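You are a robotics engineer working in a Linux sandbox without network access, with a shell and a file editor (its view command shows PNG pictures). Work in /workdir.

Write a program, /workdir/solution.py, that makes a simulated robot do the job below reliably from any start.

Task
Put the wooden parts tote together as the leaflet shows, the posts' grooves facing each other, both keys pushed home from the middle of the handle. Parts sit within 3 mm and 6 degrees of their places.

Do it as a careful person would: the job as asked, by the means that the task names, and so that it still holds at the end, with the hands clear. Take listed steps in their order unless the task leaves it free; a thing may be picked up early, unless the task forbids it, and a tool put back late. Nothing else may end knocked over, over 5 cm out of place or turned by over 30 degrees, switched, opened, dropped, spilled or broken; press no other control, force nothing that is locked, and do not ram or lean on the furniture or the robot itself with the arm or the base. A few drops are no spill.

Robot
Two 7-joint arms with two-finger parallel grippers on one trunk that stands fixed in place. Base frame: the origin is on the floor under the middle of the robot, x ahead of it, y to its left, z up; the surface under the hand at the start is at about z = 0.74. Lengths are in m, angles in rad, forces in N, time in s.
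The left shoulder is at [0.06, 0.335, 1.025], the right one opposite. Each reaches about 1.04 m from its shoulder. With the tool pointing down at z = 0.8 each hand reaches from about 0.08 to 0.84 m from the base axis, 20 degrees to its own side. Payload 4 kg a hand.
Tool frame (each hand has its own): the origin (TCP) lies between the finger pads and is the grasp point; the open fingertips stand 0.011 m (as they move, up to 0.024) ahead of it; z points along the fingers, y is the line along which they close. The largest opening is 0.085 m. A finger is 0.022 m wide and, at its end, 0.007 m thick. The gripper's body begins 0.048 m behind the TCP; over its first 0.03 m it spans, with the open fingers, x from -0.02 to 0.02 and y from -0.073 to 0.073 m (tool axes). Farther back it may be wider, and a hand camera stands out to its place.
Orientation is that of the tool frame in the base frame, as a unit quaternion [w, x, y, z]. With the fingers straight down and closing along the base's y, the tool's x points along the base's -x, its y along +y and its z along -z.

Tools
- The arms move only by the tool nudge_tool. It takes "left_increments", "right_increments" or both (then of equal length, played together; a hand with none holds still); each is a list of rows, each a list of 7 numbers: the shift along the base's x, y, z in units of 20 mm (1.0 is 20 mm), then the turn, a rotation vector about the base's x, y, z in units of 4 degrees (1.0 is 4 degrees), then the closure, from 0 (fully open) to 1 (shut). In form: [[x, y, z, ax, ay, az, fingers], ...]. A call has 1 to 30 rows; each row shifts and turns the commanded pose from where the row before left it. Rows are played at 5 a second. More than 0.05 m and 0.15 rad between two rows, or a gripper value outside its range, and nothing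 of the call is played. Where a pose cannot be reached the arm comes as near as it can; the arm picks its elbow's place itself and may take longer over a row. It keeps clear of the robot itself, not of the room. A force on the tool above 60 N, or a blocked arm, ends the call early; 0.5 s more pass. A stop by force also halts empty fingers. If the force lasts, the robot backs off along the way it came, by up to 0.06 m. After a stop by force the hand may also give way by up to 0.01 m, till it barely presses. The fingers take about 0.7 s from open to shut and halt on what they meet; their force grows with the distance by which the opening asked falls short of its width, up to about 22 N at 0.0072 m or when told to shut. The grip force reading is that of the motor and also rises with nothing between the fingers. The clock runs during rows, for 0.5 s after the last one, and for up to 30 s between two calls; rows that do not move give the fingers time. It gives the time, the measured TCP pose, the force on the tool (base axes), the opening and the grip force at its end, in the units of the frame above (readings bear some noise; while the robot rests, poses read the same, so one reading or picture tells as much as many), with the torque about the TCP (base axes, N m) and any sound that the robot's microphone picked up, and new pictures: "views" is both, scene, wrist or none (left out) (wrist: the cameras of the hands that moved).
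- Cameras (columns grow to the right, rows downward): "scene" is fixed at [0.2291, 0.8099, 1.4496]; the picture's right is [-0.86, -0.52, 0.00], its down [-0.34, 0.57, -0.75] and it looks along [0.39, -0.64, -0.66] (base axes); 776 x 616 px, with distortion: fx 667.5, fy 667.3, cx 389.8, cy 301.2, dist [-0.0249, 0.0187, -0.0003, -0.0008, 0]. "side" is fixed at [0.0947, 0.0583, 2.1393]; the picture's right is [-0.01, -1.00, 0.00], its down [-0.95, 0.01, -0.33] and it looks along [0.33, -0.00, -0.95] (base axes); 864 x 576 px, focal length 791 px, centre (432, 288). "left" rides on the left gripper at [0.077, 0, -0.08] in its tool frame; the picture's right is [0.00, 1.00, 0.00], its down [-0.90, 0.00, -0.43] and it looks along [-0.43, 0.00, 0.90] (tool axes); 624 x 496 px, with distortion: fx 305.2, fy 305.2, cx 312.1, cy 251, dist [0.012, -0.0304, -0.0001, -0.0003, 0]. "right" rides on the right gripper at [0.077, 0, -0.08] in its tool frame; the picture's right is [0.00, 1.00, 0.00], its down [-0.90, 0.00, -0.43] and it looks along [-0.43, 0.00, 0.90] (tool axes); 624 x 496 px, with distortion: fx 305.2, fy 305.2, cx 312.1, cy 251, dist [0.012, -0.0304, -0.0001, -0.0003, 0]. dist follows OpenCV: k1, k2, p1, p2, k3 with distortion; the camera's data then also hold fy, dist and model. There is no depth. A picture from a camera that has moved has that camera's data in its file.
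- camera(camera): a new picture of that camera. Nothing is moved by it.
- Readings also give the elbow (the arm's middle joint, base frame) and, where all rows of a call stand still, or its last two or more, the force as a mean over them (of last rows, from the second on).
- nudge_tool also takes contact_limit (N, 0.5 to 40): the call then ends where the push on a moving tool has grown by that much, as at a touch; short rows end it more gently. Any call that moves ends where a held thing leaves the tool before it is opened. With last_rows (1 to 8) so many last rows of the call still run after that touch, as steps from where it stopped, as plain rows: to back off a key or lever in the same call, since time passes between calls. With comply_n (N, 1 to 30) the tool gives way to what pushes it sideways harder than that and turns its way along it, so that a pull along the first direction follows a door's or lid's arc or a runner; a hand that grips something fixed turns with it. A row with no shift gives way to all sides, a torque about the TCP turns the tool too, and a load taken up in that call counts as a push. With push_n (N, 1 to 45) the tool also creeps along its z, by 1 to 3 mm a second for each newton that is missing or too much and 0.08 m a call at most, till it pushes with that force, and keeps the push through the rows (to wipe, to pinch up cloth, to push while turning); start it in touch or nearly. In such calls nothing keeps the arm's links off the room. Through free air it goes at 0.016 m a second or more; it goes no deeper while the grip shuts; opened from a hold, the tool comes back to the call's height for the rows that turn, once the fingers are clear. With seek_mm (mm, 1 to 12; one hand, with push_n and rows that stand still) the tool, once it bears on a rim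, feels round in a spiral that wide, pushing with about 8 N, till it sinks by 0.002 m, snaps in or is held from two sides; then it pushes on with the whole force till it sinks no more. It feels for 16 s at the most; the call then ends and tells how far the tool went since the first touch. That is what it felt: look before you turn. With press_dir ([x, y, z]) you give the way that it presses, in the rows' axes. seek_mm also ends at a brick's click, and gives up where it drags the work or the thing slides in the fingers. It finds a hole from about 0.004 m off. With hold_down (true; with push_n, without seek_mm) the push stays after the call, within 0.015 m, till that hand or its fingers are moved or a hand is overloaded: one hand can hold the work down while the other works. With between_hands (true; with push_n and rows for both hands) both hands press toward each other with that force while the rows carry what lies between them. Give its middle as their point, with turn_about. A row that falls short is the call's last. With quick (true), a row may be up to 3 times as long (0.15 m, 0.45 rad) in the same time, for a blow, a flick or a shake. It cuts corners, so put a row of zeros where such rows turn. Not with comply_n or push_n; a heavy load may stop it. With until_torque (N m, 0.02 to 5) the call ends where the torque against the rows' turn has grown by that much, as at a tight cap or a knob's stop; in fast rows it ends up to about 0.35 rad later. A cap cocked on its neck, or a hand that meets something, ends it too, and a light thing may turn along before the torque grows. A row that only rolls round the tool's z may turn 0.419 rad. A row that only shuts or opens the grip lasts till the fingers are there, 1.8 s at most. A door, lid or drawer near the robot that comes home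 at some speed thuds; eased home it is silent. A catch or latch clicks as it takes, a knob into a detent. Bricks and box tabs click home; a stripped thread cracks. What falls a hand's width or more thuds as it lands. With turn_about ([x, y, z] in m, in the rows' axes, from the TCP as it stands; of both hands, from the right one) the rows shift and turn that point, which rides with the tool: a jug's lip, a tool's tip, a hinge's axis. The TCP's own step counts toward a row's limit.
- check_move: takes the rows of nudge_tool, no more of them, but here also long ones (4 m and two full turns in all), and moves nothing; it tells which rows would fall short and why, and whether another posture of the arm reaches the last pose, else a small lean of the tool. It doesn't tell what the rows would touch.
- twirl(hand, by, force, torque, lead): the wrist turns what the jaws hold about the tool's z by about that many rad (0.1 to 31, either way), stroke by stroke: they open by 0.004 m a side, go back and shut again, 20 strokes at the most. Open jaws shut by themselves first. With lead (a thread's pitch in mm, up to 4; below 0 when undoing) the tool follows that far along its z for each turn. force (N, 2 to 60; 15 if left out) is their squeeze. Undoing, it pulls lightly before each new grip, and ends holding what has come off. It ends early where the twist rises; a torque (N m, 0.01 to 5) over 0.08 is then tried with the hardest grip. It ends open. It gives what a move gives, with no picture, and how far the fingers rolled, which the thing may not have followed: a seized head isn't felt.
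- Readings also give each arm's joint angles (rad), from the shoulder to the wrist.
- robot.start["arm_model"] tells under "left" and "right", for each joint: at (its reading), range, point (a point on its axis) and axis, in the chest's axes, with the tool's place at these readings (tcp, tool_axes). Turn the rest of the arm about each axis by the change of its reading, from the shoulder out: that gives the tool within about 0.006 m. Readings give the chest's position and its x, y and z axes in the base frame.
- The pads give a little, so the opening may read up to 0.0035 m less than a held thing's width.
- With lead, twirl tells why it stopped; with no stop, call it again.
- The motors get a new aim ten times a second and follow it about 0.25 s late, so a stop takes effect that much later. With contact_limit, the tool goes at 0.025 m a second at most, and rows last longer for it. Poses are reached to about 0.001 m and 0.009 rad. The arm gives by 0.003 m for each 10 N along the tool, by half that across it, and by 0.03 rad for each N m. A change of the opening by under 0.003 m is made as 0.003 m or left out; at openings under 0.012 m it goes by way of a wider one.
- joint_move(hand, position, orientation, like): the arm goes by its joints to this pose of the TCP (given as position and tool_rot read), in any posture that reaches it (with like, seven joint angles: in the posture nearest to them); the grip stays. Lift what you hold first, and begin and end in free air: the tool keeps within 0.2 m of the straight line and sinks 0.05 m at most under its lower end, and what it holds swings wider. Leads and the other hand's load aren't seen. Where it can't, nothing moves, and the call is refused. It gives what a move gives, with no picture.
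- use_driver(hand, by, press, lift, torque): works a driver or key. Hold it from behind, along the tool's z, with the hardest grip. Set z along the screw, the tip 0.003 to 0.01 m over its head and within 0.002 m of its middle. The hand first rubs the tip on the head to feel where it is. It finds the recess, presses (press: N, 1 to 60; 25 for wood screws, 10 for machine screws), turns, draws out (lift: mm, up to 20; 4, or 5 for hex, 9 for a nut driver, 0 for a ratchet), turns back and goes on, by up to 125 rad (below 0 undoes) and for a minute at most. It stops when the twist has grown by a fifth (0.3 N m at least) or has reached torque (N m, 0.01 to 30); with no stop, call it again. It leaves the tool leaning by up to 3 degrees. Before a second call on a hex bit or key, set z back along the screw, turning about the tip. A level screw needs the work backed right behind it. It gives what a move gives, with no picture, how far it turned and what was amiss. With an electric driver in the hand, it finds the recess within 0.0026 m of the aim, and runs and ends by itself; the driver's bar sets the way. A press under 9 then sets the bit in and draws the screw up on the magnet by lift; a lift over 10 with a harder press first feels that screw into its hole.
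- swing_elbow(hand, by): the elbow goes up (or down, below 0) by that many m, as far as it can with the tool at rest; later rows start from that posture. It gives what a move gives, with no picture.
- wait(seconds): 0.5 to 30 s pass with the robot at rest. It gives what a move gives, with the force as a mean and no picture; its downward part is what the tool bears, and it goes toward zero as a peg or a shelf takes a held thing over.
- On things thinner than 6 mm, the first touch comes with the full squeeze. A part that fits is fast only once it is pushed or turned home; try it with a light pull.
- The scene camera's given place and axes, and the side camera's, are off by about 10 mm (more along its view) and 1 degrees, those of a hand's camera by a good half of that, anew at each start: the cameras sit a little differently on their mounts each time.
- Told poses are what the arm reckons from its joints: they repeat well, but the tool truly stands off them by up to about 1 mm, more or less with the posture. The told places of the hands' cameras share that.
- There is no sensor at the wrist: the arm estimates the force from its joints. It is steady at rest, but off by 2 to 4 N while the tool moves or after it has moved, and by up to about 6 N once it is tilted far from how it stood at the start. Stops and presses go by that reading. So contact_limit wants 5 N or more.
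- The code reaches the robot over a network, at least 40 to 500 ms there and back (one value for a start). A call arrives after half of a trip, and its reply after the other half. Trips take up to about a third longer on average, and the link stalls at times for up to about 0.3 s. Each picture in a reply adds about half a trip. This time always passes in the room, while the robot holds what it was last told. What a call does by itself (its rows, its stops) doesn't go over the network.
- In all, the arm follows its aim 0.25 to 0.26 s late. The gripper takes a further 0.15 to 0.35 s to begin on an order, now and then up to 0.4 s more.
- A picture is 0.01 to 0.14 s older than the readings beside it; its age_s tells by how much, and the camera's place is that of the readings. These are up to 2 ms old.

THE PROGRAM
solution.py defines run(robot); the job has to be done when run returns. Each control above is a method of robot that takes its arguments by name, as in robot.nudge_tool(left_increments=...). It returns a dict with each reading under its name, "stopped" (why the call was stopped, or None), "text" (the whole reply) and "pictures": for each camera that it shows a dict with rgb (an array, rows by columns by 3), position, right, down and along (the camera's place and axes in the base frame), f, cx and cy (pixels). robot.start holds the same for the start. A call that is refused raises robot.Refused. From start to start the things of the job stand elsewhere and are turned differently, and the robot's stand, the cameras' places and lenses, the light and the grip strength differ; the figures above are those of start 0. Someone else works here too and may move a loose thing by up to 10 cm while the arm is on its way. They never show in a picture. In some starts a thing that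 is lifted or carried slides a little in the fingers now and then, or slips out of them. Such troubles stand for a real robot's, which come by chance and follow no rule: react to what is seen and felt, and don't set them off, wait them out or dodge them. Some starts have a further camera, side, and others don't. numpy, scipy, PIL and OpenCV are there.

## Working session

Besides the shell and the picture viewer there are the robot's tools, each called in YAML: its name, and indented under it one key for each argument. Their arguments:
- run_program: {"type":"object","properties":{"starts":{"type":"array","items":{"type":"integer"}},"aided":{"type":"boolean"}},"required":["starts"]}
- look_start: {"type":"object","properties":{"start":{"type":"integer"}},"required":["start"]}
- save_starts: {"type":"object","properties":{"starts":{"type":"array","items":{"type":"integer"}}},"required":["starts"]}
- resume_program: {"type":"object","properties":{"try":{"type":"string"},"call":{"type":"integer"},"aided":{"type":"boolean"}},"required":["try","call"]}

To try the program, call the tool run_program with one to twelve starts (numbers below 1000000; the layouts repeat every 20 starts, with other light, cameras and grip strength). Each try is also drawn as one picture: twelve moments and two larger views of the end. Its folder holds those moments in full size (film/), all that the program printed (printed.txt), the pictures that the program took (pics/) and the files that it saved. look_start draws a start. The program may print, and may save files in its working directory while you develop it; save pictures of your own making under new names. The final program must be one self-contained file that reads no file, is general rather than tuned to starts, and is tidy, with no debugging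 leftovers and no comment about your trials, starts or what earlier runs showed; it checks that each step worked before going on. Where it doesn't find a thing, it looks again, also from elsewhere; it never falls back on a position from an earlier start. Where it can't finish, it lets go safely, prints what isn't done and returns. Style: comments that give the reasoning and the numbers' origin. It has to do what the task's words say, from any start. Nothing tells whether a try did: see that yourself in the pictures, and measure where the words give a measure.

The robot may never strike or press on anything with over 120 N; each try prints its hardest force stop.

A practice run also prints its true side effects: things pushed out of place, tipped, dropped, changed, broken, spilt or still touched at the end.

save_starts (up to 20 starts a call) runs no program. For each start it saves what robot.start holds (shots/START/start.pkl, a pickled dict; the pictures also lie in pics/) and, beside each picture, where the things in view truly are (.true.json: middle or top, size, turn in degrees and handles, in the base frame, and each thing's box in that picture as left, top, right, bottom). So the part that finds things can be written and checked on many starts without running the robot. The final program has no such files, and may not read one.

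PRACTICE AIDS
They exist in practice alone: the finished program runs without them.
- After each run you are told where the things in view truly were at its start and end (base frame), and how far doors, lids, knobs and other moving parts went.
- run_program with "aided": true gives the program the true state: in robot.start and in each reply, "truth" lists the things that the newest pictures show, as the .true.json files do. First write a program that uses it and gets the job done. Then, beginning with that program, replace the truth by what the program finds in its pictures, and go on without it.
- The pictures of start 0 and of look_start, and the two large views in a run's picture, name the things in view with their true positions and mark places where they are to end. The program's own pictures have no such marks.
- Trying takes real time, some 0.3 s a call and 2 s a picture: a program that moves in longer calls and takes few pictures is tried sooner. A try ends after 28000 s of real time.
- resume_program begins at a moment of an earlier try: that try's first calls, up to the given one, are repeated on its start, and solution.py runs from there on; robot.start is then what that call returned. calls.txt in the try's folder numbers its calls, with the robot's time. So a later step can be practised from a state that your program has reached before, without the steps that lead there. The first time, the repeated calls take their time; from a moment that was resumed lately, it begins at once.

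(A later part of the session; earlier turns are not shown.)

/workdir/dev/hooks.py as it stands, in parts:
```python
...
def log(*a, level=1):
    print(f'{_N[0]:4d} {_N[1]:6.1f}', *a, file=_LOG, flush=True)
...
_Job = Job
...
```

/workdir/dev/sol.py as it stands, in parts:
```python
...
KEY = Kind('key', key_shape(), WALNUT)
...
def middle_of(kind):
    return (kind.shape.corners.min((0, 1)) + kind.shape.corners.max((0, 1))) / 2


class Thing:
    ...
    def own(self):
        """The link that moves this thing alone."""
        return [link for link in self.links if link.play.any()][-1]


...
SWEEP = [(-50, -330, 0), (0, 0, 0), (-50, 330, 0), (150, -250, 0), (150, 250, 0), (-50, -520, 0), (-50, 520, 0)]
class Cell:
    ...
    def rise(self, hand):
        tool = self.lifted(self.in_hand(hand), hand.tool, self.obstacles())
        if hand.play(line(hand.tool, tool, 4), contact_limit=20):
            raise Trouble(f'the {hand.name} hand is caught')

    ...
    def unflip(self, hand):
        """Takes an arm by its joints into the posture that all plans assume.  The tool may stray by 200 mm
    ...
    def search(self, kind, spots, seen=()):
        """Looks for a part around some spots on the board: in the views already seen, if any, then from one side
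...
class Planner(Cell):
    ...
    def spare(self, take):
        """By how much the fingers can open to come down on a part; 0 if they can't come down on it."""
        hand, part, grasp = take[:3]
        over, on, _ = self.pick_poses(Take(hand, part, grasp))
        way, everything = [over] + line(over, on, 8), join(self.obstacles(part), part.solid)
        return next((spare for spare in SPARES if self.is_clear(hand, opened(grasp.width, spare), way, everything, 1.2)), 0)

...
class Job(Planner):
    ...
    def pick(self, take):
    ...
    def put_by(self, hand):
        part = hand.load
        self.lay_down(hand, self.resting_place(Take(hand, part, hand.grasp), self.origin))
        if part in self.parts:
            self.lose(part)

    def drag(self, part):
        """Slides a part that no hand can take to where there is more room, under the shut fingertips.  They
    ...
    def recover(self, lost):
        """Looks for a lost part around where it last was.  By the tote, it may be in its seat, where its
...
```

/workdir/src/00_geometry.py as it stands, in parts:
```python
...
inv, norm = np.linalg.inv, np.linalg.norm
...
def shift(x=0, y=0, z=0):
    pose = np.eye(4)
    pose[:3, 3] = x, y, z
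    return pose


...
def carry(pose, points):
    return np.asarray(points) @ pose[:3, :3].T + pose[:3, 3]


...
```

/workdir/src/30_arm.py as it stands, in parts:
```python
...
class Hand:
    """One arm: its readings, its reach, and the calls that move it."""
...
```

```bash
cd /workdir; cat src/40_cell.py
```

```text
# ---------------------------------------------------------------- the robot at the board

RACK_PLAY = (0.5, 1, 0.1, 0.1, 0.4, 0.4)      # how loosely a rack holds a part
BASE_PLAY = (0.7, 0.7, 0, 0, 0, 0.3)          # the stops leave the base 1 mm each way
ROUTE_MARGIN = 15                             # the arm cuts corners a little, and lags behind its aim
TRUNK = join(box(0, 0, 380, 1000, 600, 930), box(0, 0, 240, 240, 930, 1700))     # with room to spare
EASEL_PLAY = (10, 25, 0, 0, 0, 4)             # the easel stands loose behind the board
# Where a loose part may lie: from the table's front edge to the leaflet's top, and on top of the tote at most.
TABLE_SPAN = np.array([(-222, -640, -20), (320, 640, 190)])
# From 380 mm a hand's camera takes in some 700 x 450 mm.
SWEEP = [(-50, -330, 0), (0, 0, 0), (-50, 330, 0), (150, -250, 0), (150, 250, 0), (-50, -520, 0), (-50, 520, 0)]


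class Cell:
    """The two hands and all that is known of the things on the board."""

    def __init__(self, robot):
        self.robot = robot
        self.hands = [Hand(name, self) for name in ('left', 'right')]
        self.kit = Link(SAME)
        self.base = Thing(BASE, self.kit, Link(SAME, BASE_PLAY))
        self.parts = [Thing(kind, self.kit, Link(shift(x, y, z), RACK_PLAY)) for kind, x, y, z, _ in RACKED]
        self.lost = []      # the parts that are yet to be looked for, each where it is likeliest to be
        self.first_views = []
        self.easel = Thing(EASEL, self.kit, Link(shift(165, 0, -BOARD)))
        self.board = [Thing(kind, self.kit) for kind in (GREEN_MAT, RIM, FIXTURES, SURROUNDINGS)] + [self.base, self.easel]

    @property
    def things(self):
        return self.board + self.parts

    def other(self, hand):
        return self.hands[hand is self.hands[0]]

    def call(self, control, **arguments):
        """Uses one of the robot's controls and takes in its readings.  Returns why it stopped, or None."""
        try:
            reply = getattr(self.robot, control)(**arguments)
        except self.robot.Refused as refusal:
            raise Trouble(f'{control} was refused: {refusal}') from refusal
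        for hand in self.hands:
            hand.read(reply)
        return reply['stopped']

    def check_loads(self):
        for hand in self.hands:
            if hand.load and hand.gap < hand.width - PAD_GIVE:
                part, hand.load = hand.load, None
                self.lose(part, part.solid.points[:, 2].min() - TABLE_Z - BOARD)
                raise Trouble(f'the {part.kind.name} slipped out of the fingers')

    def lose(self, part, fall=0):
        self.parts.remove(part)
        self.lost.append(Thing(part.kind, Link(shift(z=-fall) @ part.pose)))

    def blockers(self):
        """The hands as they hide things from the cameras, a little too large to be on the safe side."""
        return join(*(hand.shape for hand in self.hands)).grown(2)

    def shoot(self, hand):
        hand.picture = self.robot.camera(camera=hand.name)['pictures'][hand.name]
        return View(hand.picture, self.blockers(), hand.link, hand.mount)

    def look(self, *hands):
        """New views.  An arm's reading is off by up to 4 px, differently in each posture, so each view is first
        lined up with all that it shows; otherwise a loose part's model would take up the error."""
        views = [self.shoot(hand) for hand in hands]
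        for view in views:
            fit([view], self.things, (7, 5, 4, 2), links=view.links[:1])
        return views

    # ---- getting about

    def obstacles(self, *left_out):
        """All that stands still: the robot's trunk, and the things that no hand holds."""
        held = [hand.load for hand in self.hands]
        return join(TRUNK, *(thing.solid for thing in self.things + self.lost if thing not in (*left_out, *held)))

    def other_arm(self, hand):
        """The other arm, with room for the distance that the robot itself keeps between its arms."""
        other = self.other(hand)
        return join(other.body().grown(15), *([other.load.solid] if other.load else []))

    def in_hand(self, hand, gap=None):
        shape = hand_shape(round(hand.gap if gap is None else gap))
        return join(shape, hand.load.solid.at(inv(hand.link.pose))) if hand.load else shape

    @staticmethod
    def is_clear(hand, shape, tools, obstacles, margin, arm_margin=10):
        """Whether a shape on the tool keeps a margin (one for all poses, or one each), and the arm its own."""
        margins = np.broadcast_to(margin, len(tools))
        # A coarse pass, from the path's middle outward, finds most collisions early.
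        order = sorted(range(len(tools)), key=lambda k: (k % 6 > 0, abs(2 * k - len(tools))))
        return (hand.arm_clearance(tools, obstacles) >= arm_margin
                and all(clearance(shape, tools[k], obstacles, margins[k]) >= margins[k] for k in order))

    def route(self, hand, shape, start, goal, obstacles, roll, insist=False):
        """A clear path, or None.  Straight above its ends it may be as tight as the ends themselves are."""
        tight = [clearance(shape, end, obstacles, ROUTE_MARGIN + 2) - 2 for end in (start, goal)]
        arm_margin = min(10, hand.arm_clearance([start, goal], obstacles) - 5)

        def margin(tool):
            return max(min(ROUTE_MARGIN, *(least + 0.2 * norm((tool - end)[:2, 3]) + 20 * norm((tool - end)[:3, :3])
                                           for least, end in zip(tight, (start, goal)))), 0.2)

        def free(path):
            if not hand.can_follow(path, *((roll, 3) if path[0] is start else (hand.posture(path[0]).roll, 0))):
                return False
            tools = [tool for a, b in zip(path, path[1:]) for tool in line(a, b, 15, 4)]
            return self.is_clear(hand, shape, tools, obstacles, [margin(tool) for tool in tools], arm_margin)

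        path = next(filter(free, routes(hand, start, goal)), None) or insist and grown_route(hand, start, goal, free)
        return path[1:] if path else None

    def travel(self, hand, goal, gap=None, onward=()):
        """Takes a hand to a pose through free air.  If the other arm stands in the way, or where the
        hand is to go afterwards, that one is parked first."""
        if gap is not None and abs(gap - hand.gap) > 3:
            hand.set_gap(gap)
        hand.raise_elbow()
        shape, path = self.in_hand(hand), None
        if self.is_clear(hand, shape, [goal, *onward], self.other_arm(hand), ROUTE_MARGIN):
            path = self.way_to(hand, goal)
        if not path:
            self.park(self.other(hand))
            path = self.way_to(hand, goal, True)
        self.follow(hand, path)

    def way_to(self, hand, goal, insist=False):
        obstacles = join(self.obstacles(), self.other_arm(hand))
        return self.route(hand, self.in_hand(hand), hand.tool, goal, obstacles, hand.roll_now(), insist)

    @staticmethod
    def lifted(shape, tool, obstacles):
        """The first pose straight above a tool pose at which a shape on it is out of any rack or joint."""
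        above = [shift(z=height) @ tool for height in range(0, 121, 6)]
        return next((pose for pose in above if clearance(shape, pose, obstacles, 4) >= 4), above[-1])

    def rise(self, hand):
        tool = self.lifted(self.in_hand(hand), hand.tool, self.obstacles())
        if hand.play(line(hand.tool, tool, 4), contact_limit=20):
            raise Trouble(f'the {hand.name} hand is caught')

    def follow(self, hand, path):
        if not path:
            raise Trouble(f'the {hand.name} hand has no clear way')
        hand.relink()
        hand.goal = path[-1]
        for leg in hand.legs(path):
            stopped = hand.move(*leg) if leg[-1] is path[-1] else hand.play(leg)
            if stopped:
                raise Trouble(stopped)
            hand.raise_elbow()
            length, degrees = apart(hand.tool, leg[-1])
            if (length > 4 or degrees > 2) and (hand.move(leg[-1]) or apart(hand.tool, leg[-1])[0] > 6):
                raise FellShort(f'the {hand.name} hand fell short')

    def parking(self, hand):
        """Over the board's end on the hand's own side, well above the tallest part, the camera outward."""
        side = np.sign(hand.shoulder[1])
        return frame((510, self.kit.pose[1, 3] + 420 * side, TABLE_Z + 330), -X * side, -Z)

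    def park(self, hand):
        if apart(hand.tool, self.parking(hand))[0] > 10:
            hand.raise_elbow()
            self.follow(hand, self.way_to(hand, self.parking(hand), True))

    def unflip(self, hand):
        """Takes an arm by its joints into the posture that all plans assume.  The tool may stray by 200 mm
        and sink by 50 mm on the way, so this is done high over everything."""
        goal = shift(z=50) @ self.parking(hand)
        hand.move(hand.leaned(shift(z=max(goal[2, 3] - hand.tool[2, 3], 0)) @ hand.tool), contact_limit=20)
        x, y, z, w = Rotation.from_matrix(goal[:3, :3]).as_quat().tolist()
        self.call('joint_move', hand=hand.name, position=(goal[:3, 3] / 1000).tolist(), orientation=[w, x, y, z],
                  like=[0, 0.5, 0, 1.3, 0, 1.3, 0])
        hand.aim = hand.tool
        #DEV log('UNFLIP', hand.name, hand.joints, round(hand.swivel()), round(hand.roll_now()))

    def vantages(self, hand, target, distances, elevations, margin=18, keep_free=()):
        """Tool poses, the easiest first, that are in reach, keep clear, and have the camera on a point.
        The point comes 8 degrees above the picture's middle, away from the fingers."""
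        tools, bearings = [], []
        for bearing, elevation, distance, roll in itertools.product(range(0, 360, 30), elevations, distances, range(0, 360, 90)):
            out = carry(turn(Z, bearing) @ turn(Y, -elevation), X)
            camera = frame(target + distance * out, carry(turn(Z, bearing), X), -out) @ turn(Z, roll) @ turn(X, -8)
            tools.append(camera @ inv(hand.mount.pose))
            bearings.append((bearing, elevation))
        strains = hand.strain(np.array(tools))
        obstacles = join(self.obstacles(), self.other_arm(hand), *keep_free)
        served = set()
        for k in np.argsort(strains + 0.002 * norm(np.array(tools)[:, :3, 3] - target, axis=1), kind='stable'):
            if strains[k] < 1.2 and bearings[k] not in served and self.is_clear(
                    hand, self.in_hand(hand), [tools[k]], obstacles, margin):
                served.add(bearings[k])
                yield tools[k]

    def try_travel(self, hand, goals):
        """Goes to the first of the poses that has a clear way with the other arm where it is."""
        hand.raise_elbow()
        for goal, insist in [(goal, False) for goal in goals[:6]] + [(goal, True) for goal in goals[:1]]:
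            path = self.way_to(hand, goal, insist)
            if path:
                self.follow(hand, path)
                return True
        return False

    # ---- the first look

    def find_kit(self):
        """Finds the board to about 20 mm, from the cameras' stated places; the hands' are the better ones."""
        for attempt in range(2):
            found = []
            for name in ('left', 'right', 'scene'):
                picture = self.robot.camera(camera=name)['pictures'][name] if attempt else self.robot.start['pictures'][name]
                eye = frame(1000 * np.array(picture['position']), picture['down'], picture['along'])
                found.append(find_board(View(picture, None, Link(eye)), range(-40, 41, 2)))
            # A third of the mat, or 70000 mm2, leaves no doubt.
            pose, area = next((f for f in found if f[1] > 70000), max(found, key=lambda f: f[1]))
            if area > 30000:
                return self.kit.set(pose)
            for hand in self.hands:
                hand.move(shift(z=100) @ hand.tool)
        raise Trouble('the board was not found')

    def survey(self):
        """Finds the board exactly, and where each camera truly sits on its hand, from views that differ
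        as much as may be in their turn; then which way the posts' grooves face."""
        views = self.first_views
        for hand in self.hands:
            hand.raise_elbow()
        for hand in self.hands:
            self.park(self.other(hand))
            side = np.sign(hand.shoulder[1])
            for spot in ((-100, 270 * side, 40), (-40, 150 * side, 20), (-100, 270 * side, 40), (0, 60 * side, 20)):
                taken = [view.links[0].home for view in views if view.links[1] is hand.mount]
                goals = list(self.vantages(hand, carry(self.kit.pose, spot), (270, 330), (50, 70), 45))
                goals.sort(key=lambda goal: -min([apart(goal, tool)[1] for tool in taken] + [90])
                           + 20 * hand.strain(goal) + 0.1 * apart(goal, hand.tool)[1])
                if self.try_travel(hand, goals):
                    views.append(self.shoot(hand))
        views = self.calibrate(views)
        for post in self.parts:
            if post.kind is POST:
                read_grooves(views, self.things, post)

    def find_leaflet(self):
        """The hands work close in front of it, and its print is not to be mistaken for parts."""
        views = self.look_round(carry(self.easel.pose, (25, 0, 60)), 420, 2)
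        card, link = Thing(CARD, *self.easel.links), self.easel.links[-1]
        moves = [(x, y, 0, 0, 0, np.radians(yaw)) for x in range(-20, 21, 2) for y in range(-24, 25, 2) for yaw in np.arange(-7, 7.1, 0.5)]
        start, results = link.home, []
        for y in range(-160, 161, 40):
            link.set(start @ shift(y=y), EASEL_PLAY)
            link.slack = vote(views, self.things + [card], card, moves)[0]
            results.append((fit(views, self.things + [card], (6, 4, 3, 2), only=card)[card].found, link.pose))
        link.set(max(results, key=lambda result: result[0])[1])
        #DEV log('leaflet', link.home[:2, 3].round(1), np.degrees(untwist(link.home)[5]).round(1), round(borne_out(views, self.things + [card], card), 2))

    def finds_kit(self, view):
        """Lets a view loose to find the kit by itself.  The mat's pattern gives the camera's place but
        not its height, so a few heights are tried.  Returns whether the kit's edges then fall into place."""
        arm, results = view.links[0], []
        arm.set(arm.home, (30, 30, 30, 3, 3, 3))
        for height in range(-28, 29, 7):
            arm.slack = untwist(inv(arm.home) @ shift(z=height) @ arm.home)
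            seen, _ = find_board(view, np.degrees(untwist(self.kit.pose)[5]) + np.arange(-4, 5))
            arm.slack = untwist(inv(arm.home) @ self.kit.pose @ inv(seen) @ arm.pose)
            tally = fit([view], self.things, (12, 10, 8, 6, 4, 3, 2), links=[arm])
            found, expected = np.sum([tally[thing] for thing in self.things if thing.kind is not POST], 0)
            results.append((found / max(expected, 150), arm.slack))
        arm.set(arm.home, ARM_PLAY)
        share, arm.slack = max(results, key=lambda result: result[0])
        #DEV log('view', round(share, 2), sum(r[0] > share - 0.03 for r in results), arm.slack.round(3))
        return share > 0.65

    def calibrate(self, views):
        """Once each view has found the kit, the arms' readings are believed again, and what is left
        over is the cameras' mounts and the kit's place.  Returns the views that were of use."""
        good = list(filter(self.finds_kit, views))
        if any(sum(view.links[1] is hand.mount for view in good) < 2 for hand in self.hands):
            raise Trouble('the cameras could not be calibrated on the kit')
        self.kit.set(self.kit.pose, (30, 30, 1, 0.05, 0.05, 3))
        fit(good, self.things, (3, 3, 3, 2, 2, 1.5))
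        #DEV log('kit', untwist(self.kit.pose).round(3), *[(h.name, h.mount.slack[:3].round(2), np.degrees(h.mount.slack[3:]).round(2)) for h in self.hands])
        #DEV log('arm slack', np.array([np.r_[v.links[0].slack[:3], np.degrees(v.links[0].slack[3:])] for v in good]).round(2))
        for link in [self.kit] + [hand.mount for hand in self.hands]:
            link.set(link.pose)
        for hand in self.hands:
            hand.relink()
        return good

    # ---- finding what lies loose

    def look_round(self, point, size, count):
        """Views of a place on the board from directions as different as may be, for things up to a size."""
        ways, views = [], []
        distances, elevations = ((150, 190), (35, 50, 70)) if size < 50 else ((0.5 * size + 170, 0.5 * size + 220), (45, 70))
        for hand in sorted(self.hands, key=lambda hand: (bool(hand.load), norm(hand.shoulder - point))):
            if len(views) < count and not hand.load:
                self.park(self.other(hand))
                if hand.gap < WIDEST - 3:
                    hand.set_gap(WIDEST)
                goals = list(self.vantages(hand, point, distances, elevations, 25 if size < 50 else 60))
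                solid = self.obstacles()

                def way(goal):
                    return unit(carry(goal, CAMERA[:3, 3]) - point)

                def merit(goal):
                    novelty = min([np.degrees(norm(way(goal) - other)) for other in ways] + [60])
                    hidden = solid.distance(point + np.outer(np.arange(25, 150, 3), way(goal)), 1).min() < 1
                    return novelty - 60 * hidden - 20 * (hand.strain(goal) + hand.dislike(goal)) - 0.1 * apart(goal, hand.tool)[1]
                for _ in range(count - len(views)):
                    try:
                        if not self.try_travel(hand, sorted(goals, key=merit, reverse=True)):
                            break
                    except FellShort:
                        hand.mishaps.append(hand.goal)
                    ways.append(way(hand.tool))
                    views += self.look(hand)
        return views

    def patches(self, kind, views):
        """Points on the table where the views show something of a kind's colour and about its size."""
        usual = norm(skin(kind)[1], axis=1).sum() / 4     # a body's mean outline is a quarter of its surface
        found = [(point, area / usual) for view in views for point, area in Sight(view, self.things).blobs(kind.colour)]
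        low, high = TABLE_SPAN
        return [(point, share) for point, share in found
                if 0.12 < share < 4 and all(low < carry(inv(self.kit.pose), point)) and all(carry(inv(self.kit.pose), point) < high)]

    def audit(self, views):
        """A falling part may knock others over.  Gives up the poses of those that some views ought to show plainly, and don't."""
        for thing, (found, expected) in support(marks_in(views, self.things), self.things).items():
            #DEV if thing in self.parts and expected > 60 and found < 0.55 * expected: log('   audit', thing.kind.name, round(found), round(expected))
            if thing in self.parts and self.base.own not in thing.links and expected > 100 and found < 0.3 * expected:
                self.lose(thing)

    def suspects(self, kind, views, spot):
        """Points around a spot at which some views show what may be a part, the likeliest first."""
        patches = sorted(self.patches(kind, views), key=lambda patch: abs(np.log(patch[1])) + norm(patch[0] - spot) / 300)
        #DEV log('  patches', kind.name, [(*(p - self.kit.pose[:3, 3]).round().tolist(), round(float(a), 2)) for p, a in patches])
        if len(views) > 2 and kind is not KEY and (part := locate(kind, views, self.things, spot, self.kit, False)):
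            yield carry(part.pose, middle_of(kind))
        yield from (point for point, _ in patches[:3])

    def search(self, kind, spots, seen=()):
        """Looks for a part around some spots on the board: in the views already seen, if any, then from one side
        and then from three.  Whatever could be the part gets a close look.  Returns the part, or None."""
        size = np.ptp(kind.shape.corners, axis=(0, 1)).max()
        checked = []
        for count, spot in itertools.product((0, 1, 3), carry(self.kit.pose, spots)):
            for point in self.suspects(kind, self.look_round(spot, 400, count) if count else seen, spot):
                if sum(norm(point - other) < 20 + size / 4 for other in checked) <= (count == 3):
                    checked.append(point)
                    views = self.look_round(point, size, 4)
                    patch = [p for p, _ in self.patches(kind, views) if norm(p - point) < 15 + size / 3]
                    if views and (part := locate(kind, views, self.things, np.median(patch or [point], axis=0), self.kit, bool(patch))):
                        part.own.set(part.own.pose, LOOSE_PLAY)
                        #DEV log('FOUND', kind.name, carry(part.own.pose, middle_of(kind)).round(1), 'up', part.pose[2, :3].round(2), 'heading', round(angle_about(Z, X, part.pose[:3, 1] * (1, 1, 0))))
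                        #DEV truth('found')
                        self.parts.append(part)
                        self.audit(views)
                        return part
        return None
```

```bash
cd /workdir; cat dev/hooks.py; cat dev/sumry.sh; cat dev/x_fatal.py; cat dev/x_once.py; cat build.py
```

```text
# ---- development hooks (never in the final file)
import pickle as _pk, io as _io, time as _time, traceback as _tb, base64 as _b64, zlib as _zl
_LOG = open('log.txt', 'w'); _FITS = open('fits.pkl', 'wb'); _N = [0, 0.0, None]; _KEEP = [0]
np.set_printoptions(suppress=True, linewidth=200, legacy='1.25')
def log(*a, level=1):
    print(f'{_N[0]:4d} {_N[1]:6.1f}', *a, file=_LOG, flush=True)
class _P(_pk.Pickler):
    def persistent_id(self, o):
        if isinstance(o, _Robot): return ('robot',)
        if isinstance(o, dict) and 'rgb' in o and 'serial' in o: return ('pic', o['serial'], {k: v for k, v in o.items() if k != 'rgb'}, o['rgb'].shape)
        if isinstance(o, np.ndarray) and o.ndim >= 2 and o.shape[0] > 400 and o.shape[1] > 400 and not (_KEEP[0] and o.ndim == 2): return ('none',)
        if id(o) in _IDS: return ('g', _IDS[id(o)])
_IDS = {id(v): k for k, v in globals().items() if k[0] != '_' and (isinstance(v, (Kind, Shape)) or isinstance(v, type) and v.__module__ == Link.__module__)}
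def _dump(o):
    f = _io.BytesIO(); _P(f).dump(o); return _zl.compress(f.getvalue(), 1)
def record_fit(views, things, reaches, only):
    _pk.dump((_N[0], _dump((views, things, reaches, only))), _FITS); _FITS.flush()
def truth(tag=''):
    for t in (_N[2] or {}).get('truth', []): log('TRUTH', tag, {k: v for k, v in t.items() if k not in ('box', 'boxes')})
def final(job):
    checkpoint(job); views = job.look_at_tote(); truth('end')
    for seat in job.seats[5:]: job.seen_in(seat, seat.part, views)
def checkpoint(job):
    _KEEP[0] = 1; open(f'state_{_N[0]}.pkl', 'wb').write(_dump(job)); _KEEP[0] = 0
class _Robot:
    def __init__(s, r):
        s.r = r; s.Refused = r.Refused; s.start = r.start
        for c, p in s.start.get('pictures', {}).items(): p['serial'] = f'000_{c}'
    def __getattr__(s, name):
        def f(**k):
            _N[0] += 1
            r = getattr(s.r, name)(**k); _N[1] = r.get('time_s', _N[1]); _N[2] = r
            for c, p in r.get('pictures', {}).items(): p['serial'] = f'{_N[0]:03d}_{c}'
            if r.get('sound') or 'sound' in r.get('text', '') or 'heard' in r.get('text', ''): log('SOUND', [l for l in r['text'].splitlines() if 'sound' in l or 'heard' in l])
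            if r.get('stopped') and 'contact_limit' not in k: log('TEXT', r['text'][:400])
            return r
        return f
class _U(_pk.Unpickler):
    def persistent_load(self, p):
        if p[0] == 'robot': return self.robot
        if p[0] == 'pic': return dict(p[2], rgb=np.zeros(p[3], np.uint8))
        if p[0] == 'g': return globals()[p[1]]
_Job = Job
def Job(robot):
    if 'state' not in OPTS: return _Job(robot)
    u = _U(_io.BytesIO(_zl.decompress(_b64.b64decode(OPTS['state'])))); u.robot = robot
    _N[0] = int(OPTS['call']); job = u.load()
    return job
_IDS[id(_Job)] = '_Job'
_run = run
def run(robot):
    t = _time.time()
    try:
        if 'extra' in OPTS: exec(OPTS['extra'], globals())
        _run(_Robot(robot))
    except Exception:
        log(_tb.format_exc()); print(_tb.format_exc()[-800:])
    log('END real', round(_time.time() - t), 'cpu', round(_time.process_time()))
#!/bin/bash
# one line per run of a batch
for r in /workdir/runs/$1_start*; do echo "== $(basename $r) $(grep -E 'END real' $r/log.txt | cut -c1-60) | $(tail -1 $r/printed.txt | cut -c1-70)"; grep -E "TROUBLE|UNFLIP|STRAIGHTEN|TIPPED|HANDOVER|LAY|FATAL|Error|EARLY" $r/log.txt | sed -e 's/ *\([0-9]*\) *[0-9.]* /\1 /' -e 's/TROUBLE the //' -e 's/ slipped out (on purpose)/ DROP/' -e 's/HANDOVER.*/HO/' -e 's/LAY.*/LAY/' | tr '\n' ';' | cut -c1-${2:-900}; echo; done
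_fetch = _Job.fetch
def _f(self, seat):
    try: return _fetch(self, seat)
    except Trouble as t:
        if 'was found' in str(t) or 'no hand can take' in str(t):
            log('FATAL', t); checkpoint(self); raise SystemError(str(t))
        raise
_Job.fetch = _f
ATTEMPTS = 2
_press = _Job.press_key
def _p(self, seat):
    try: _press(self, seat)
    except Trouble as t:
        log('FATAL', t); raise RuntimeError(t)
_Job.press_key = _p
"""python3 build.py [dev] : concatenates src/*.py into solution.py (dev adds the hooks in dev/hooks.py)"""
import glob, sys, re
def source(dev=False):
    s=''.join(open(f).read() for f in sorted(glob.glob('/workdir/src/[0-9]*.py')))
    if dev: s=re.sub(r'^(\s*)#DEV ',r'\1',s,flags=re.M)
    else: s=re.sub(r'^\s*#DEV .*\n','',s,flags=re.M)
    return s
if __name__=='__main__':
    dev=len(sys.argv)>1
    s=source(dev)
    if dev:
        o=dict(a.split('=',1) for a in sys.argv[2:])
        if 'state' in o:
            import base64
            o['call']=re.search(r'state_(\d+)',o['state'])[1]; o['state']=base64.b64encode(open(o['state'],'rb').read()).decode()
        if 'extra' in o: o['extra']=open(o['extra']).read()
        s+='\n\nOPTS='+repr(o)+'\n'+open('/workdir/dev/hooks.py').read()
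    open('/workdir/solution.py','w').write(s)
    print(len(s.splitlines()),'lines')
```

```bash
cd /workdir; cat > dev/x_dragtest.py <<'EOF'
# practice: drags the keys and some parts that were put by
def _drag(self, part, times):
    for _ in range(times):
        before = carry(part.own.pose, middle_of(part.kind))
        try: self.drag(part)
        except Trouble as t: log('TROUBLE', t)
        for h in self.hands: self.rise(h)
        want = carry(inv(self.kit.pose) @ self.lost[0].pose, middle_of(part.kind))
        n = len(self.parts); self.recover(self.lost[0])
        if len(self.parts) == n: return log('NOT FOUND AGAIN')
        part = self.parts[-1]
        log('DRAGGED', part.kind.name, 'wanted', (want - before).round(), 'got', (carry(part.own.pose, middle_of(part.kind)) - before).round())
def _build(self):
    for p in self.preparations: p()
    self.preparations = []
    for h in self.hands:
        if h.flipped: self.unflip(h)
    keys = [self.search(KEY, SWEEP) for _ in range(2)]
    for key in keys:
        if key: _drag(self, key, 1)
    r = np.random.default_rng(int(self.robot.start['pictures']['left']['rgb'].sum()))
    for k in r.choice([0, 5, 7, 9, 12, 14], 2, replace=False):
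        seat = self.seats[k]
        parts = [p for p in self.parts if p.kind is seat.kind]
        takes = [t for _, t in self.takes(parts)]
        take = next(t for t in takes if self.spare(t))
        try:
            self.pick(take)
            self.origin = shift(z=2000) @ self.origin
            self.put_by(take.hand)
            for h in self.hands: self.rise(h)
            n = len(self.parts); self.recover(self.lost[0])
            if len(self.parts) > n: _drag(self, self.parts[-1], 1)
        except Trouble as t:
            log('TROUBLE', t); break
_Job.build = _build
_move = Hand.move
def _m(self, *a, **k):
    r = _move(self, *a, **k)
    if k.get('contact_limit') == 16: log('   drag move', r, self.force, 'off', (self.tool - a[-1])[:3, 3].round(1))
    return r
Hand.move = _m
EOF
sed -n 1,273p src/30_arm.py
```

```text
# ---------------------------------------------------------------- the arms

UPPER_ARM, FOREARM, WRIST = 420.8, 314.3, 310     # from the arm model; the last is wrist to TCP
LONGEST = 729                                     # shoulder to wrist, with the elbow still bent by 15 degrees
ARM_PLAY = (1, 1, 1, 0.2, 0.2, 0.2)               # how far the tool truly stands off its reading
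GRIP_PLAY = (1, 0.6, 1, 0.4, 1, 0.4)              # the pads fix a part's plane; within it, it is less sure
FIRM = 130                                        # mm2 on a pad; with less, a part has thrice that play
PAD_MIDDLE = 12                                   # the fingers touch a part around this far behind their tips
PAD_GIVE = 4                                      # the opening may read 3.5 mm less than a held part's width
ROW_MM, ROW_DEGREES = 20, 4                       # the units of nudge_tool's rows
LIMBS = [prism([circle(0, 0, 130)], -60, length + 60) for length in (UPPER_ARM, FOREARM)] + [
    prism([circle(0, 0, 110)], -50, 90)]


def angle_about(axis, a, b):
    return np.degrees(np.arctan2((np.cross(a, b) * axis).sum(-1), (a * b).sum(-1)))


def wrist_angles(tools, forearm):
    """The wrist's bend and the last joint's roll (0: the camera on the side away from the forearm)."""
    hinge = unit(np.cross(forearm, tools[..., :3, 2]))
    bend = np.degrees(np.arccos(np.clip((unit(forearm) * tools[..., :3, 2]).sum(-1), -1, 1)))
    return hinge, bend, angle_about(tools[..., :3, 2], hinge, -tools[..., :3, 1])


# Besides the joints' places: the shoulder's distance and bearing to the wrist, how far the upper arm leans from upright
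# toward it, and the angles of the last three joints.
Posture = namedtuple('Posture', 'elbow wrist span bearing lean twist bend roll')
# The tool's pose in a part's frame, the part's width between the pads, how much less than the best
# the hold is liked, and how many mm2 of the part lie against a pad.
Grasp = namedtuple('Grasp', 'tool width cost area')


class Hand:
    """One arm: its readings, its reach, and the calls that move it."""

    def __init__(self, name, cell):
        self.name, self.cell = name, cell
        start = cell.robot.start
        shoulder = np.array(start['arm_model'][name]['point'][1]) @ start['chest axes']
        self.shoulder = 1000 * (shoulder + start['chest position'])
        self.picture = start['pictures'][name]
        self.mount = Link(CAMERA, (6, 6, 6, 0.7, 0.7, 0.7))     # the camera's stated uncertainty
        self.link, self.load, self.width, self.area = Link(SAME), None, 0, 0
        self.read(start)
        self.aim, self.goal, self.closure = self.tool, self.tool, 0
        self.mishaps = []       # the poses that it was bound for when something went wrong

    def read(self, reply):
        w, x, y, z = reply[self.name + '_tool_rot']
        self.tool = shift(*1000 * np.array(reply[self.name + '_position']))
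        self.tool[:3, :3] = Rotation.from_quat((x, y, z, w)).as_matrix()
        self.elbow = 1000 * np.array(reply[self.name + '_elbow'])
        self.gap = 1000 * reply[self.name + '_finger_gap']
        #DEV self.force, self.joints = np.array(reply[self.name + '_contact_force']), np.degrees(reply[self.name + '_joint angles']).round()
        # The shoulder has two postures for each place of the elbow; in this one its stops keep the elbow from rising.
        self.flipped = reply[self.name + '_joint angles'][1] < 0
        self.relink(self.link.slack)

    def relink(self, slack=(0,) * 6):
        """Views keep the link of their moment, so the hand goes on with a new one."""
        self.link = Link(self.tool, ARM_PLAY)
        self.link.slack = np.array(slack, float)
        if self.load:
            self.load.links = (self.link, *self.load.links[1:])

    def reading_for(self, now, then):
        """The tool reading at which something that rides on the tool goes from one pose to another."""
        return then @ inv(now) @ self.tool

    def hold(self, part, grasp):
        """Makes a part ride on the tool.  It can slide and turn about the middle of the pads."""
        pads = shift(z=fingertip(grasp.width) - PAD_MIDDLE)
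        play = np.multiply(GRIP_PLAY, 1 if grasp.area >= FIRM else 3)
        part.links = self.link, Link(pads, play), Link(inv(grasp.tool @ pads))
        self.load, self.width, self.area = part, grasp.width, grasp.area

    @property
    def grasp(self):
        return Grasp(inv(self.load.pose) @ self.link.pose, self.width, 0, self.area)

    @property
    def shape(self):
        return hand_shape(round(self.gap)).at(self.link.pose)

    def body(self, tool=None):
        """The whole arm, as it stands or as it would at a tool pose."""
        tool, elbow = (self.tool, self.elbow) if tool is None else (tool, self.posture(tool).elbow)
        joints = self.shoulder, elbow, carry(tool, -WRIST * Z), tool[:3, 3]
        side = np.cross(joints[2] - joints[0], Z)
        return join(hand_shape(round(self.gap)).at(tool),
                    *(limb.at(frame(a, side, b - a)) for limb, a, b in zip(LIMBS, joints, joints[1:])))

    # ---- reach

    def posture(self, tools):
        """The arm's posture, with the elbow straight up, for one tool pose or an array of them."""
        wrist = tools[..., :3, 3] - WRIST * tools[..., :3, 2]
        span = norm(wrist - self.shoulder, axis=-1, keepdims=True)
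        out = (wrist - self.shoulder) / span
        along = (UPPER_ARM ** 2 - FOREARM ** 2 + span ** 2) / (2 * span)
        level = unit(np.cross(Z, out))
        elbow = self.shoulder + along * out + np.sqrt(np.maximum(UPPER_ARM ** 2 - along ** 2, 0)) * np.cross(out, level)
        hinge, bend, roll = wrist_angles(tools, wrist - elbow)
        return Posture(elbow, wrist, span[..., 0], angle_about(Z, Y, level), angle_about(level, Z, elbow - self.shoulder),
                       angle_about(unit(wrist - elbow), level, hinge), bend, roll)

    def strain(self, tools):
        """0 for an easy pose, more toward the limits, and endless beyond them.  The joints end at a bend
        of 117 and a roll of 175 degrees.  Near a bend of 0 the wrist would have to flip, and near a lean of 0
        the shoulder, which then takes up to 90 degrees more than the bearing."""
        p = self.posture(tools)
        share = np.stack([(p.span - 680) / (LONGEST - 680), (400 - p.span) / 100, (abs(p.bearing) - 60) / 22, (22 - p.lean) / 20,
                          (abs(p.twist) - 70) / 50, (p.bend - 95) / 18, (40 - p.bend) / 20, (abs(p.roll) - 120) / 42], -1).clip(0)
        return np.where(share.max(-1) > 1, np.inf, (share ** 2).sum(-1))

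    def dislike(self, tool):
        """As strain, for coming near a pose at which something went wrong, so that the next attempt differs."""
        return sum(max(2 - apart(tool @ CAMERA, other @ CAMERA)[0] / 75, 0) for other in self.mishaps)

    def leaned(self, tool, longest=LONGEST - 6):
        """The pose itself, or where that is too far, the least tilt of it that brings the wrist in reach."""
        back, home = -tool[:3, 2], self.shoulder - tool[:3, 3]
        allowed = (WRIST ** 2 + home @ home - longest ** 2) / (2 * WRIST * norm(home))
        excess = np.arccos(np.clip(back @ unit(home), -1, 1)) - np.arccos(np.clip(allowed, -1, 1))
        return turn(np.cross(back, home), np.degrees(excess), tool[:3, 3]) @ tool if excess > 0 else tool

    def roll_now(self):
        return wrist_angles(self.tool, carry(self.tool, -WRIST * Z) - self.elbow)[2]

    def can_follow(self, tools, roll, leeway):
        """Whether the arm gets through these poses from the given roll, without winding past its stop.
        It may begin outside the limits, as long as it gets no worse than by a leeway."""
        p = self.posture(np.array(tools))
        rolls = np.unwrap(np.r_[roll, p.roll], period=360)[1:]
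        limits = ((p.span, LONGEST), (-p.span, -300), (abs(p.bearing), 85), (-p.lean, 3),
                  (abs(p.twist), 125), (p.bend, 114), (-p.bend, -15), (abs(rolls), 166))
        return abs(rolls[-1]) < 175 and all(values.max() <= max(limit, values[0] + leeway) for values, limit in limits)

    def arm_clearance(self, tools, obstacles):
        """How near the limbs' surfaces come to a shape.  They are up to 60 mm thick about their axes, and
        the elbow may have drifted 110 mm outward."""
        p = self.posture(np.array(tools))
        ends = np.broadcast_to(self.shoulder, p.elbow.shape), p.elbow, p.wrist, p.wrist + 70 * np.array(tools)[:, :3, 2]
        axes = [point for a, b in zip(ends, ends[1:]) for point in np.linspace(a, b, 7)[2:]]
        drifted = p.elbow + 110 * np.sign(self.shoulder[1]) * unit(np.cross(Z, p.wrist - self.shoulder))
        return obstacles.distance(np.concatenate(axes + [drifted]), 100).min() - 60

    def legs(self, path):
        """A path in pieces, in each of which the elbow drifts little; the less, the nearer it is to the wall.
        It drifts as the tool turns, by up to 5 mm a degree, and fast while the upper arm is nearly upright."""
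        postures = self.posture(np.array(path))
        rooms = ROOM.at(self.cell.kit.pose).distance(postures.elbow, 290) - 150
        leg, drift = [], 0
        for last, tool, lean, room in zip([self.tool] + path, path, postures.lean, rooms):
            leg.append(tool)
            drift += max(20, 5 * apart(last, tool)[1], 50 * (lean < 14))
            if drift >= room or tool is path[-1]:
                yield leg
                leg, drift = [], 0

    # ---- moving

    def play(self, tools, gap=None, **options):
        """Takes the tool through the poses.  Returns why it was stopped, or None."""
        if gap is not None:
            self.closure = float(np.clip(1 - gap / WIDEST, 0, 1))
        poses = [self.aim]
        for tool in tools:
            poses += line(poses[-1], tool, 36, 8)
        rows = [[*(b[:3, 3] - a[:3, 3]) / ROW_MM, *np.degrees(untwist(b @ inv(a))[3:]) / ROW_DEGREES, self.closure]
                for a, b in zip(poses, poses[1:])]
        stopped = None
        for k in range(0, len(rows), 30):
            stopped = self.cell.call('nudge_tool', **{self.name + '_increments': np.array(rows[k:k + 30]).tolist()}, **options)
            if stopped:
                break
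        # The rows go on from the commanded pose, which no reading tells.  The joints stick and slip
        # about it by some 0.3 mm, so it is tracked as a running mean of the readings.
        length, degrees = apart(poses[-1], self.tool)
        lost = stopped or length > 2.5 or degrees > 1 or 'push_n' in options
        self.aim = self.tool if lost else poses[-1] @ twist(0.35 * untwist(inv(poses[-1]) @ self.tool))
        #DEV log('   play', self.name, len(rows), options or '', 'err', (self.tool - poses[-1])[:3, 3].round(1), round(degrees, 2), 'F', self.force, 'gap', round(self.gap, 1), 'swivel', round(self.swivel()), 'roll', round(self.roll_now()), 'FLIPPED' * bool(self.flipped), stopped or '', level=2)
        self.cell.check_loads()
        return stopped

    def move(self, *tools, **options):
        """As play, with a last row at rest, in which the arm catches up."""
        return self.play([*tools, tools[-1]], **options)

    def set_gap(self, gap):
        self.play([self.aim], gap=gap)

    def swivel(self):
        """How far the elbow stands from straight up, in degrees about the line to the wrist."""
        p = self.posture(self.tool)
        out = unit(p.wrist - self.shoulder)
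        return angle_about(out, np.cross(out, Z), np.cross(out, self.elbow - self.shoulder))

    def raise_elbow(self):
        """The elbow drifts aside as the tool turns: outward it would meet the room's wall, inward the trunk."""
        lift = self.posture(self.tool).elbow[2] - self.elbow[2]
        if abs(self.swivel()) > 18 and lift > 6:
            #DEV before = self.swivel()
            self.cell.call('swing_elbow', hand=self.name, by=float(lift + 15) / 1000)
            self.aim = self.tool
            #DEV log('   raised elbow', self.name, round(lift), 'swivel', round(before), round(self.swivel()), level=2)


def turnings(start, goal):
    """Ways from one orientation to another, each as its angle and a function of the progress: spinning
    about the vertical or about the tool, the short or the long way round."""
    a, b = Rotation.from_matrix(start[:3, :3]), Rotation.from_matrix(goal[:3, :3])
    about_z = Rotation.from_rotvec
    for upright in (True, False):
        x, y, z, w = (b * a.inv() if upright else a.inv() * b).as_quat(canonical=True)
        short = 2 * np.arctan2(z, w)
        for spin in (short, short - np.copysign(2 * np.pi, short)):
            rest = (about_z(-spin * Z) * b * a.inv() if upright else a.inv() * b * about_z(-spin * Z)).as_rotvec()

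            def at(t, upright=upright, spin=spin, rest=rest):
                spun, tilted = about_z(np.outer(t, spin * Z)), Rotation.from_rotvec(np.outer(t, rest))
                return (spun * tilted * a if upright else a * tilted * spun).as_matrix()
            yield np.degrees(np.hypot(spin, norm(rest))), at


def routes(hand, start, goal):
    """Paths to try, the plainest first: up, across while turning, and down; then the same by way of a
    point nearer the shoulder or to either side."""
    top = max(start[2, 3], goal[2, 3])
    middle = (start[:3, 3] + goal[:3, 3]) / 2
    inward = unit((hand.shoulder - middle) * (1, 1, 0))
    detours = [0 * X, 120 * inward, 240 * inward, 140 * np.cross(Z, inward), -140 * np.cross(Z, inward), -120 * inward]
    longest = max(LONGEST - 12, *hand.posture(np.array([start, goal])).span)
    for detour, rise in itertools.product(detours, (None, 0, 40, 80, 130, 190, 260)):
        a, b = (start, goal) if rise is None else (shift(z=top + rise - pose[2, 3]) @ pose for pose in (start, goal))
        corners = np.array([a[:3, 3], (a[:3, 3] + b[:3, 3]) / 2 + detour, b[:3, 3]])
        for degrees, orientation in turnings(start, goal):
            n = int(max(norm(np.diff(corners, axis=0), axis=1).sum() / 28, degrees / 7)) + 2
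            t = np.linspace(0, 1, n)
            across = np.tile(SAME, (n, 1, 1))
            across[:, :3, :3] = orientation(t)
            across[:, :3, 3] = np.transpose([np.interp(t, (0, 0.5, 1), c) for c in corners.T])
            yield [start] + [hand.leaned(tool, longest) for tool in line(start, a)[:-1] + list(across) + line(b, goal)]


def grown_route(hand, start, goal, free):
    """A path for when no plain one will do, or None.  From either end grows a tree of straight moves that `free`
    allows: by turns, one reaches out for an easy pose taken at random, and the other for where that one got to."""
    random = np.random.default_rng(0)
    low, high = np.sort([start[:3, 3], goal[:3, 3]], 0) + [(-200, -200, 0), (200, 200, 250)]
    trees = [[start]], [[goal]]

    def reach(tree, aim):
        path = min(tree, key=lambda path: np.dot(apart(path[-1], aim), (1, 3)))
        for tool in line(path[-1], aim):
            if not free([path[-1], tool]):
                return path, False
            path = path + [tool]
            tree.append(path)
        return path, True

    aims = [shift(z=60) @ start, shift(z=60) @ goal] + [
        frame(random.uniform(low, high), random.normal(size=3), random.normal(size=3) * 0.4 - Z) for _ in range(400)]
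    for k, aim in enumerate(aims):
        if k < 2 or hand.strain(aim) < 1:
            one, _ = reach(trees[k % 2], aim)
            other, met = reach(trees[1 - k % 2], one[-1])
            if met:
                return (one + other[-2::-1])[::1 - 2 * (k % 2)]
    return None
```

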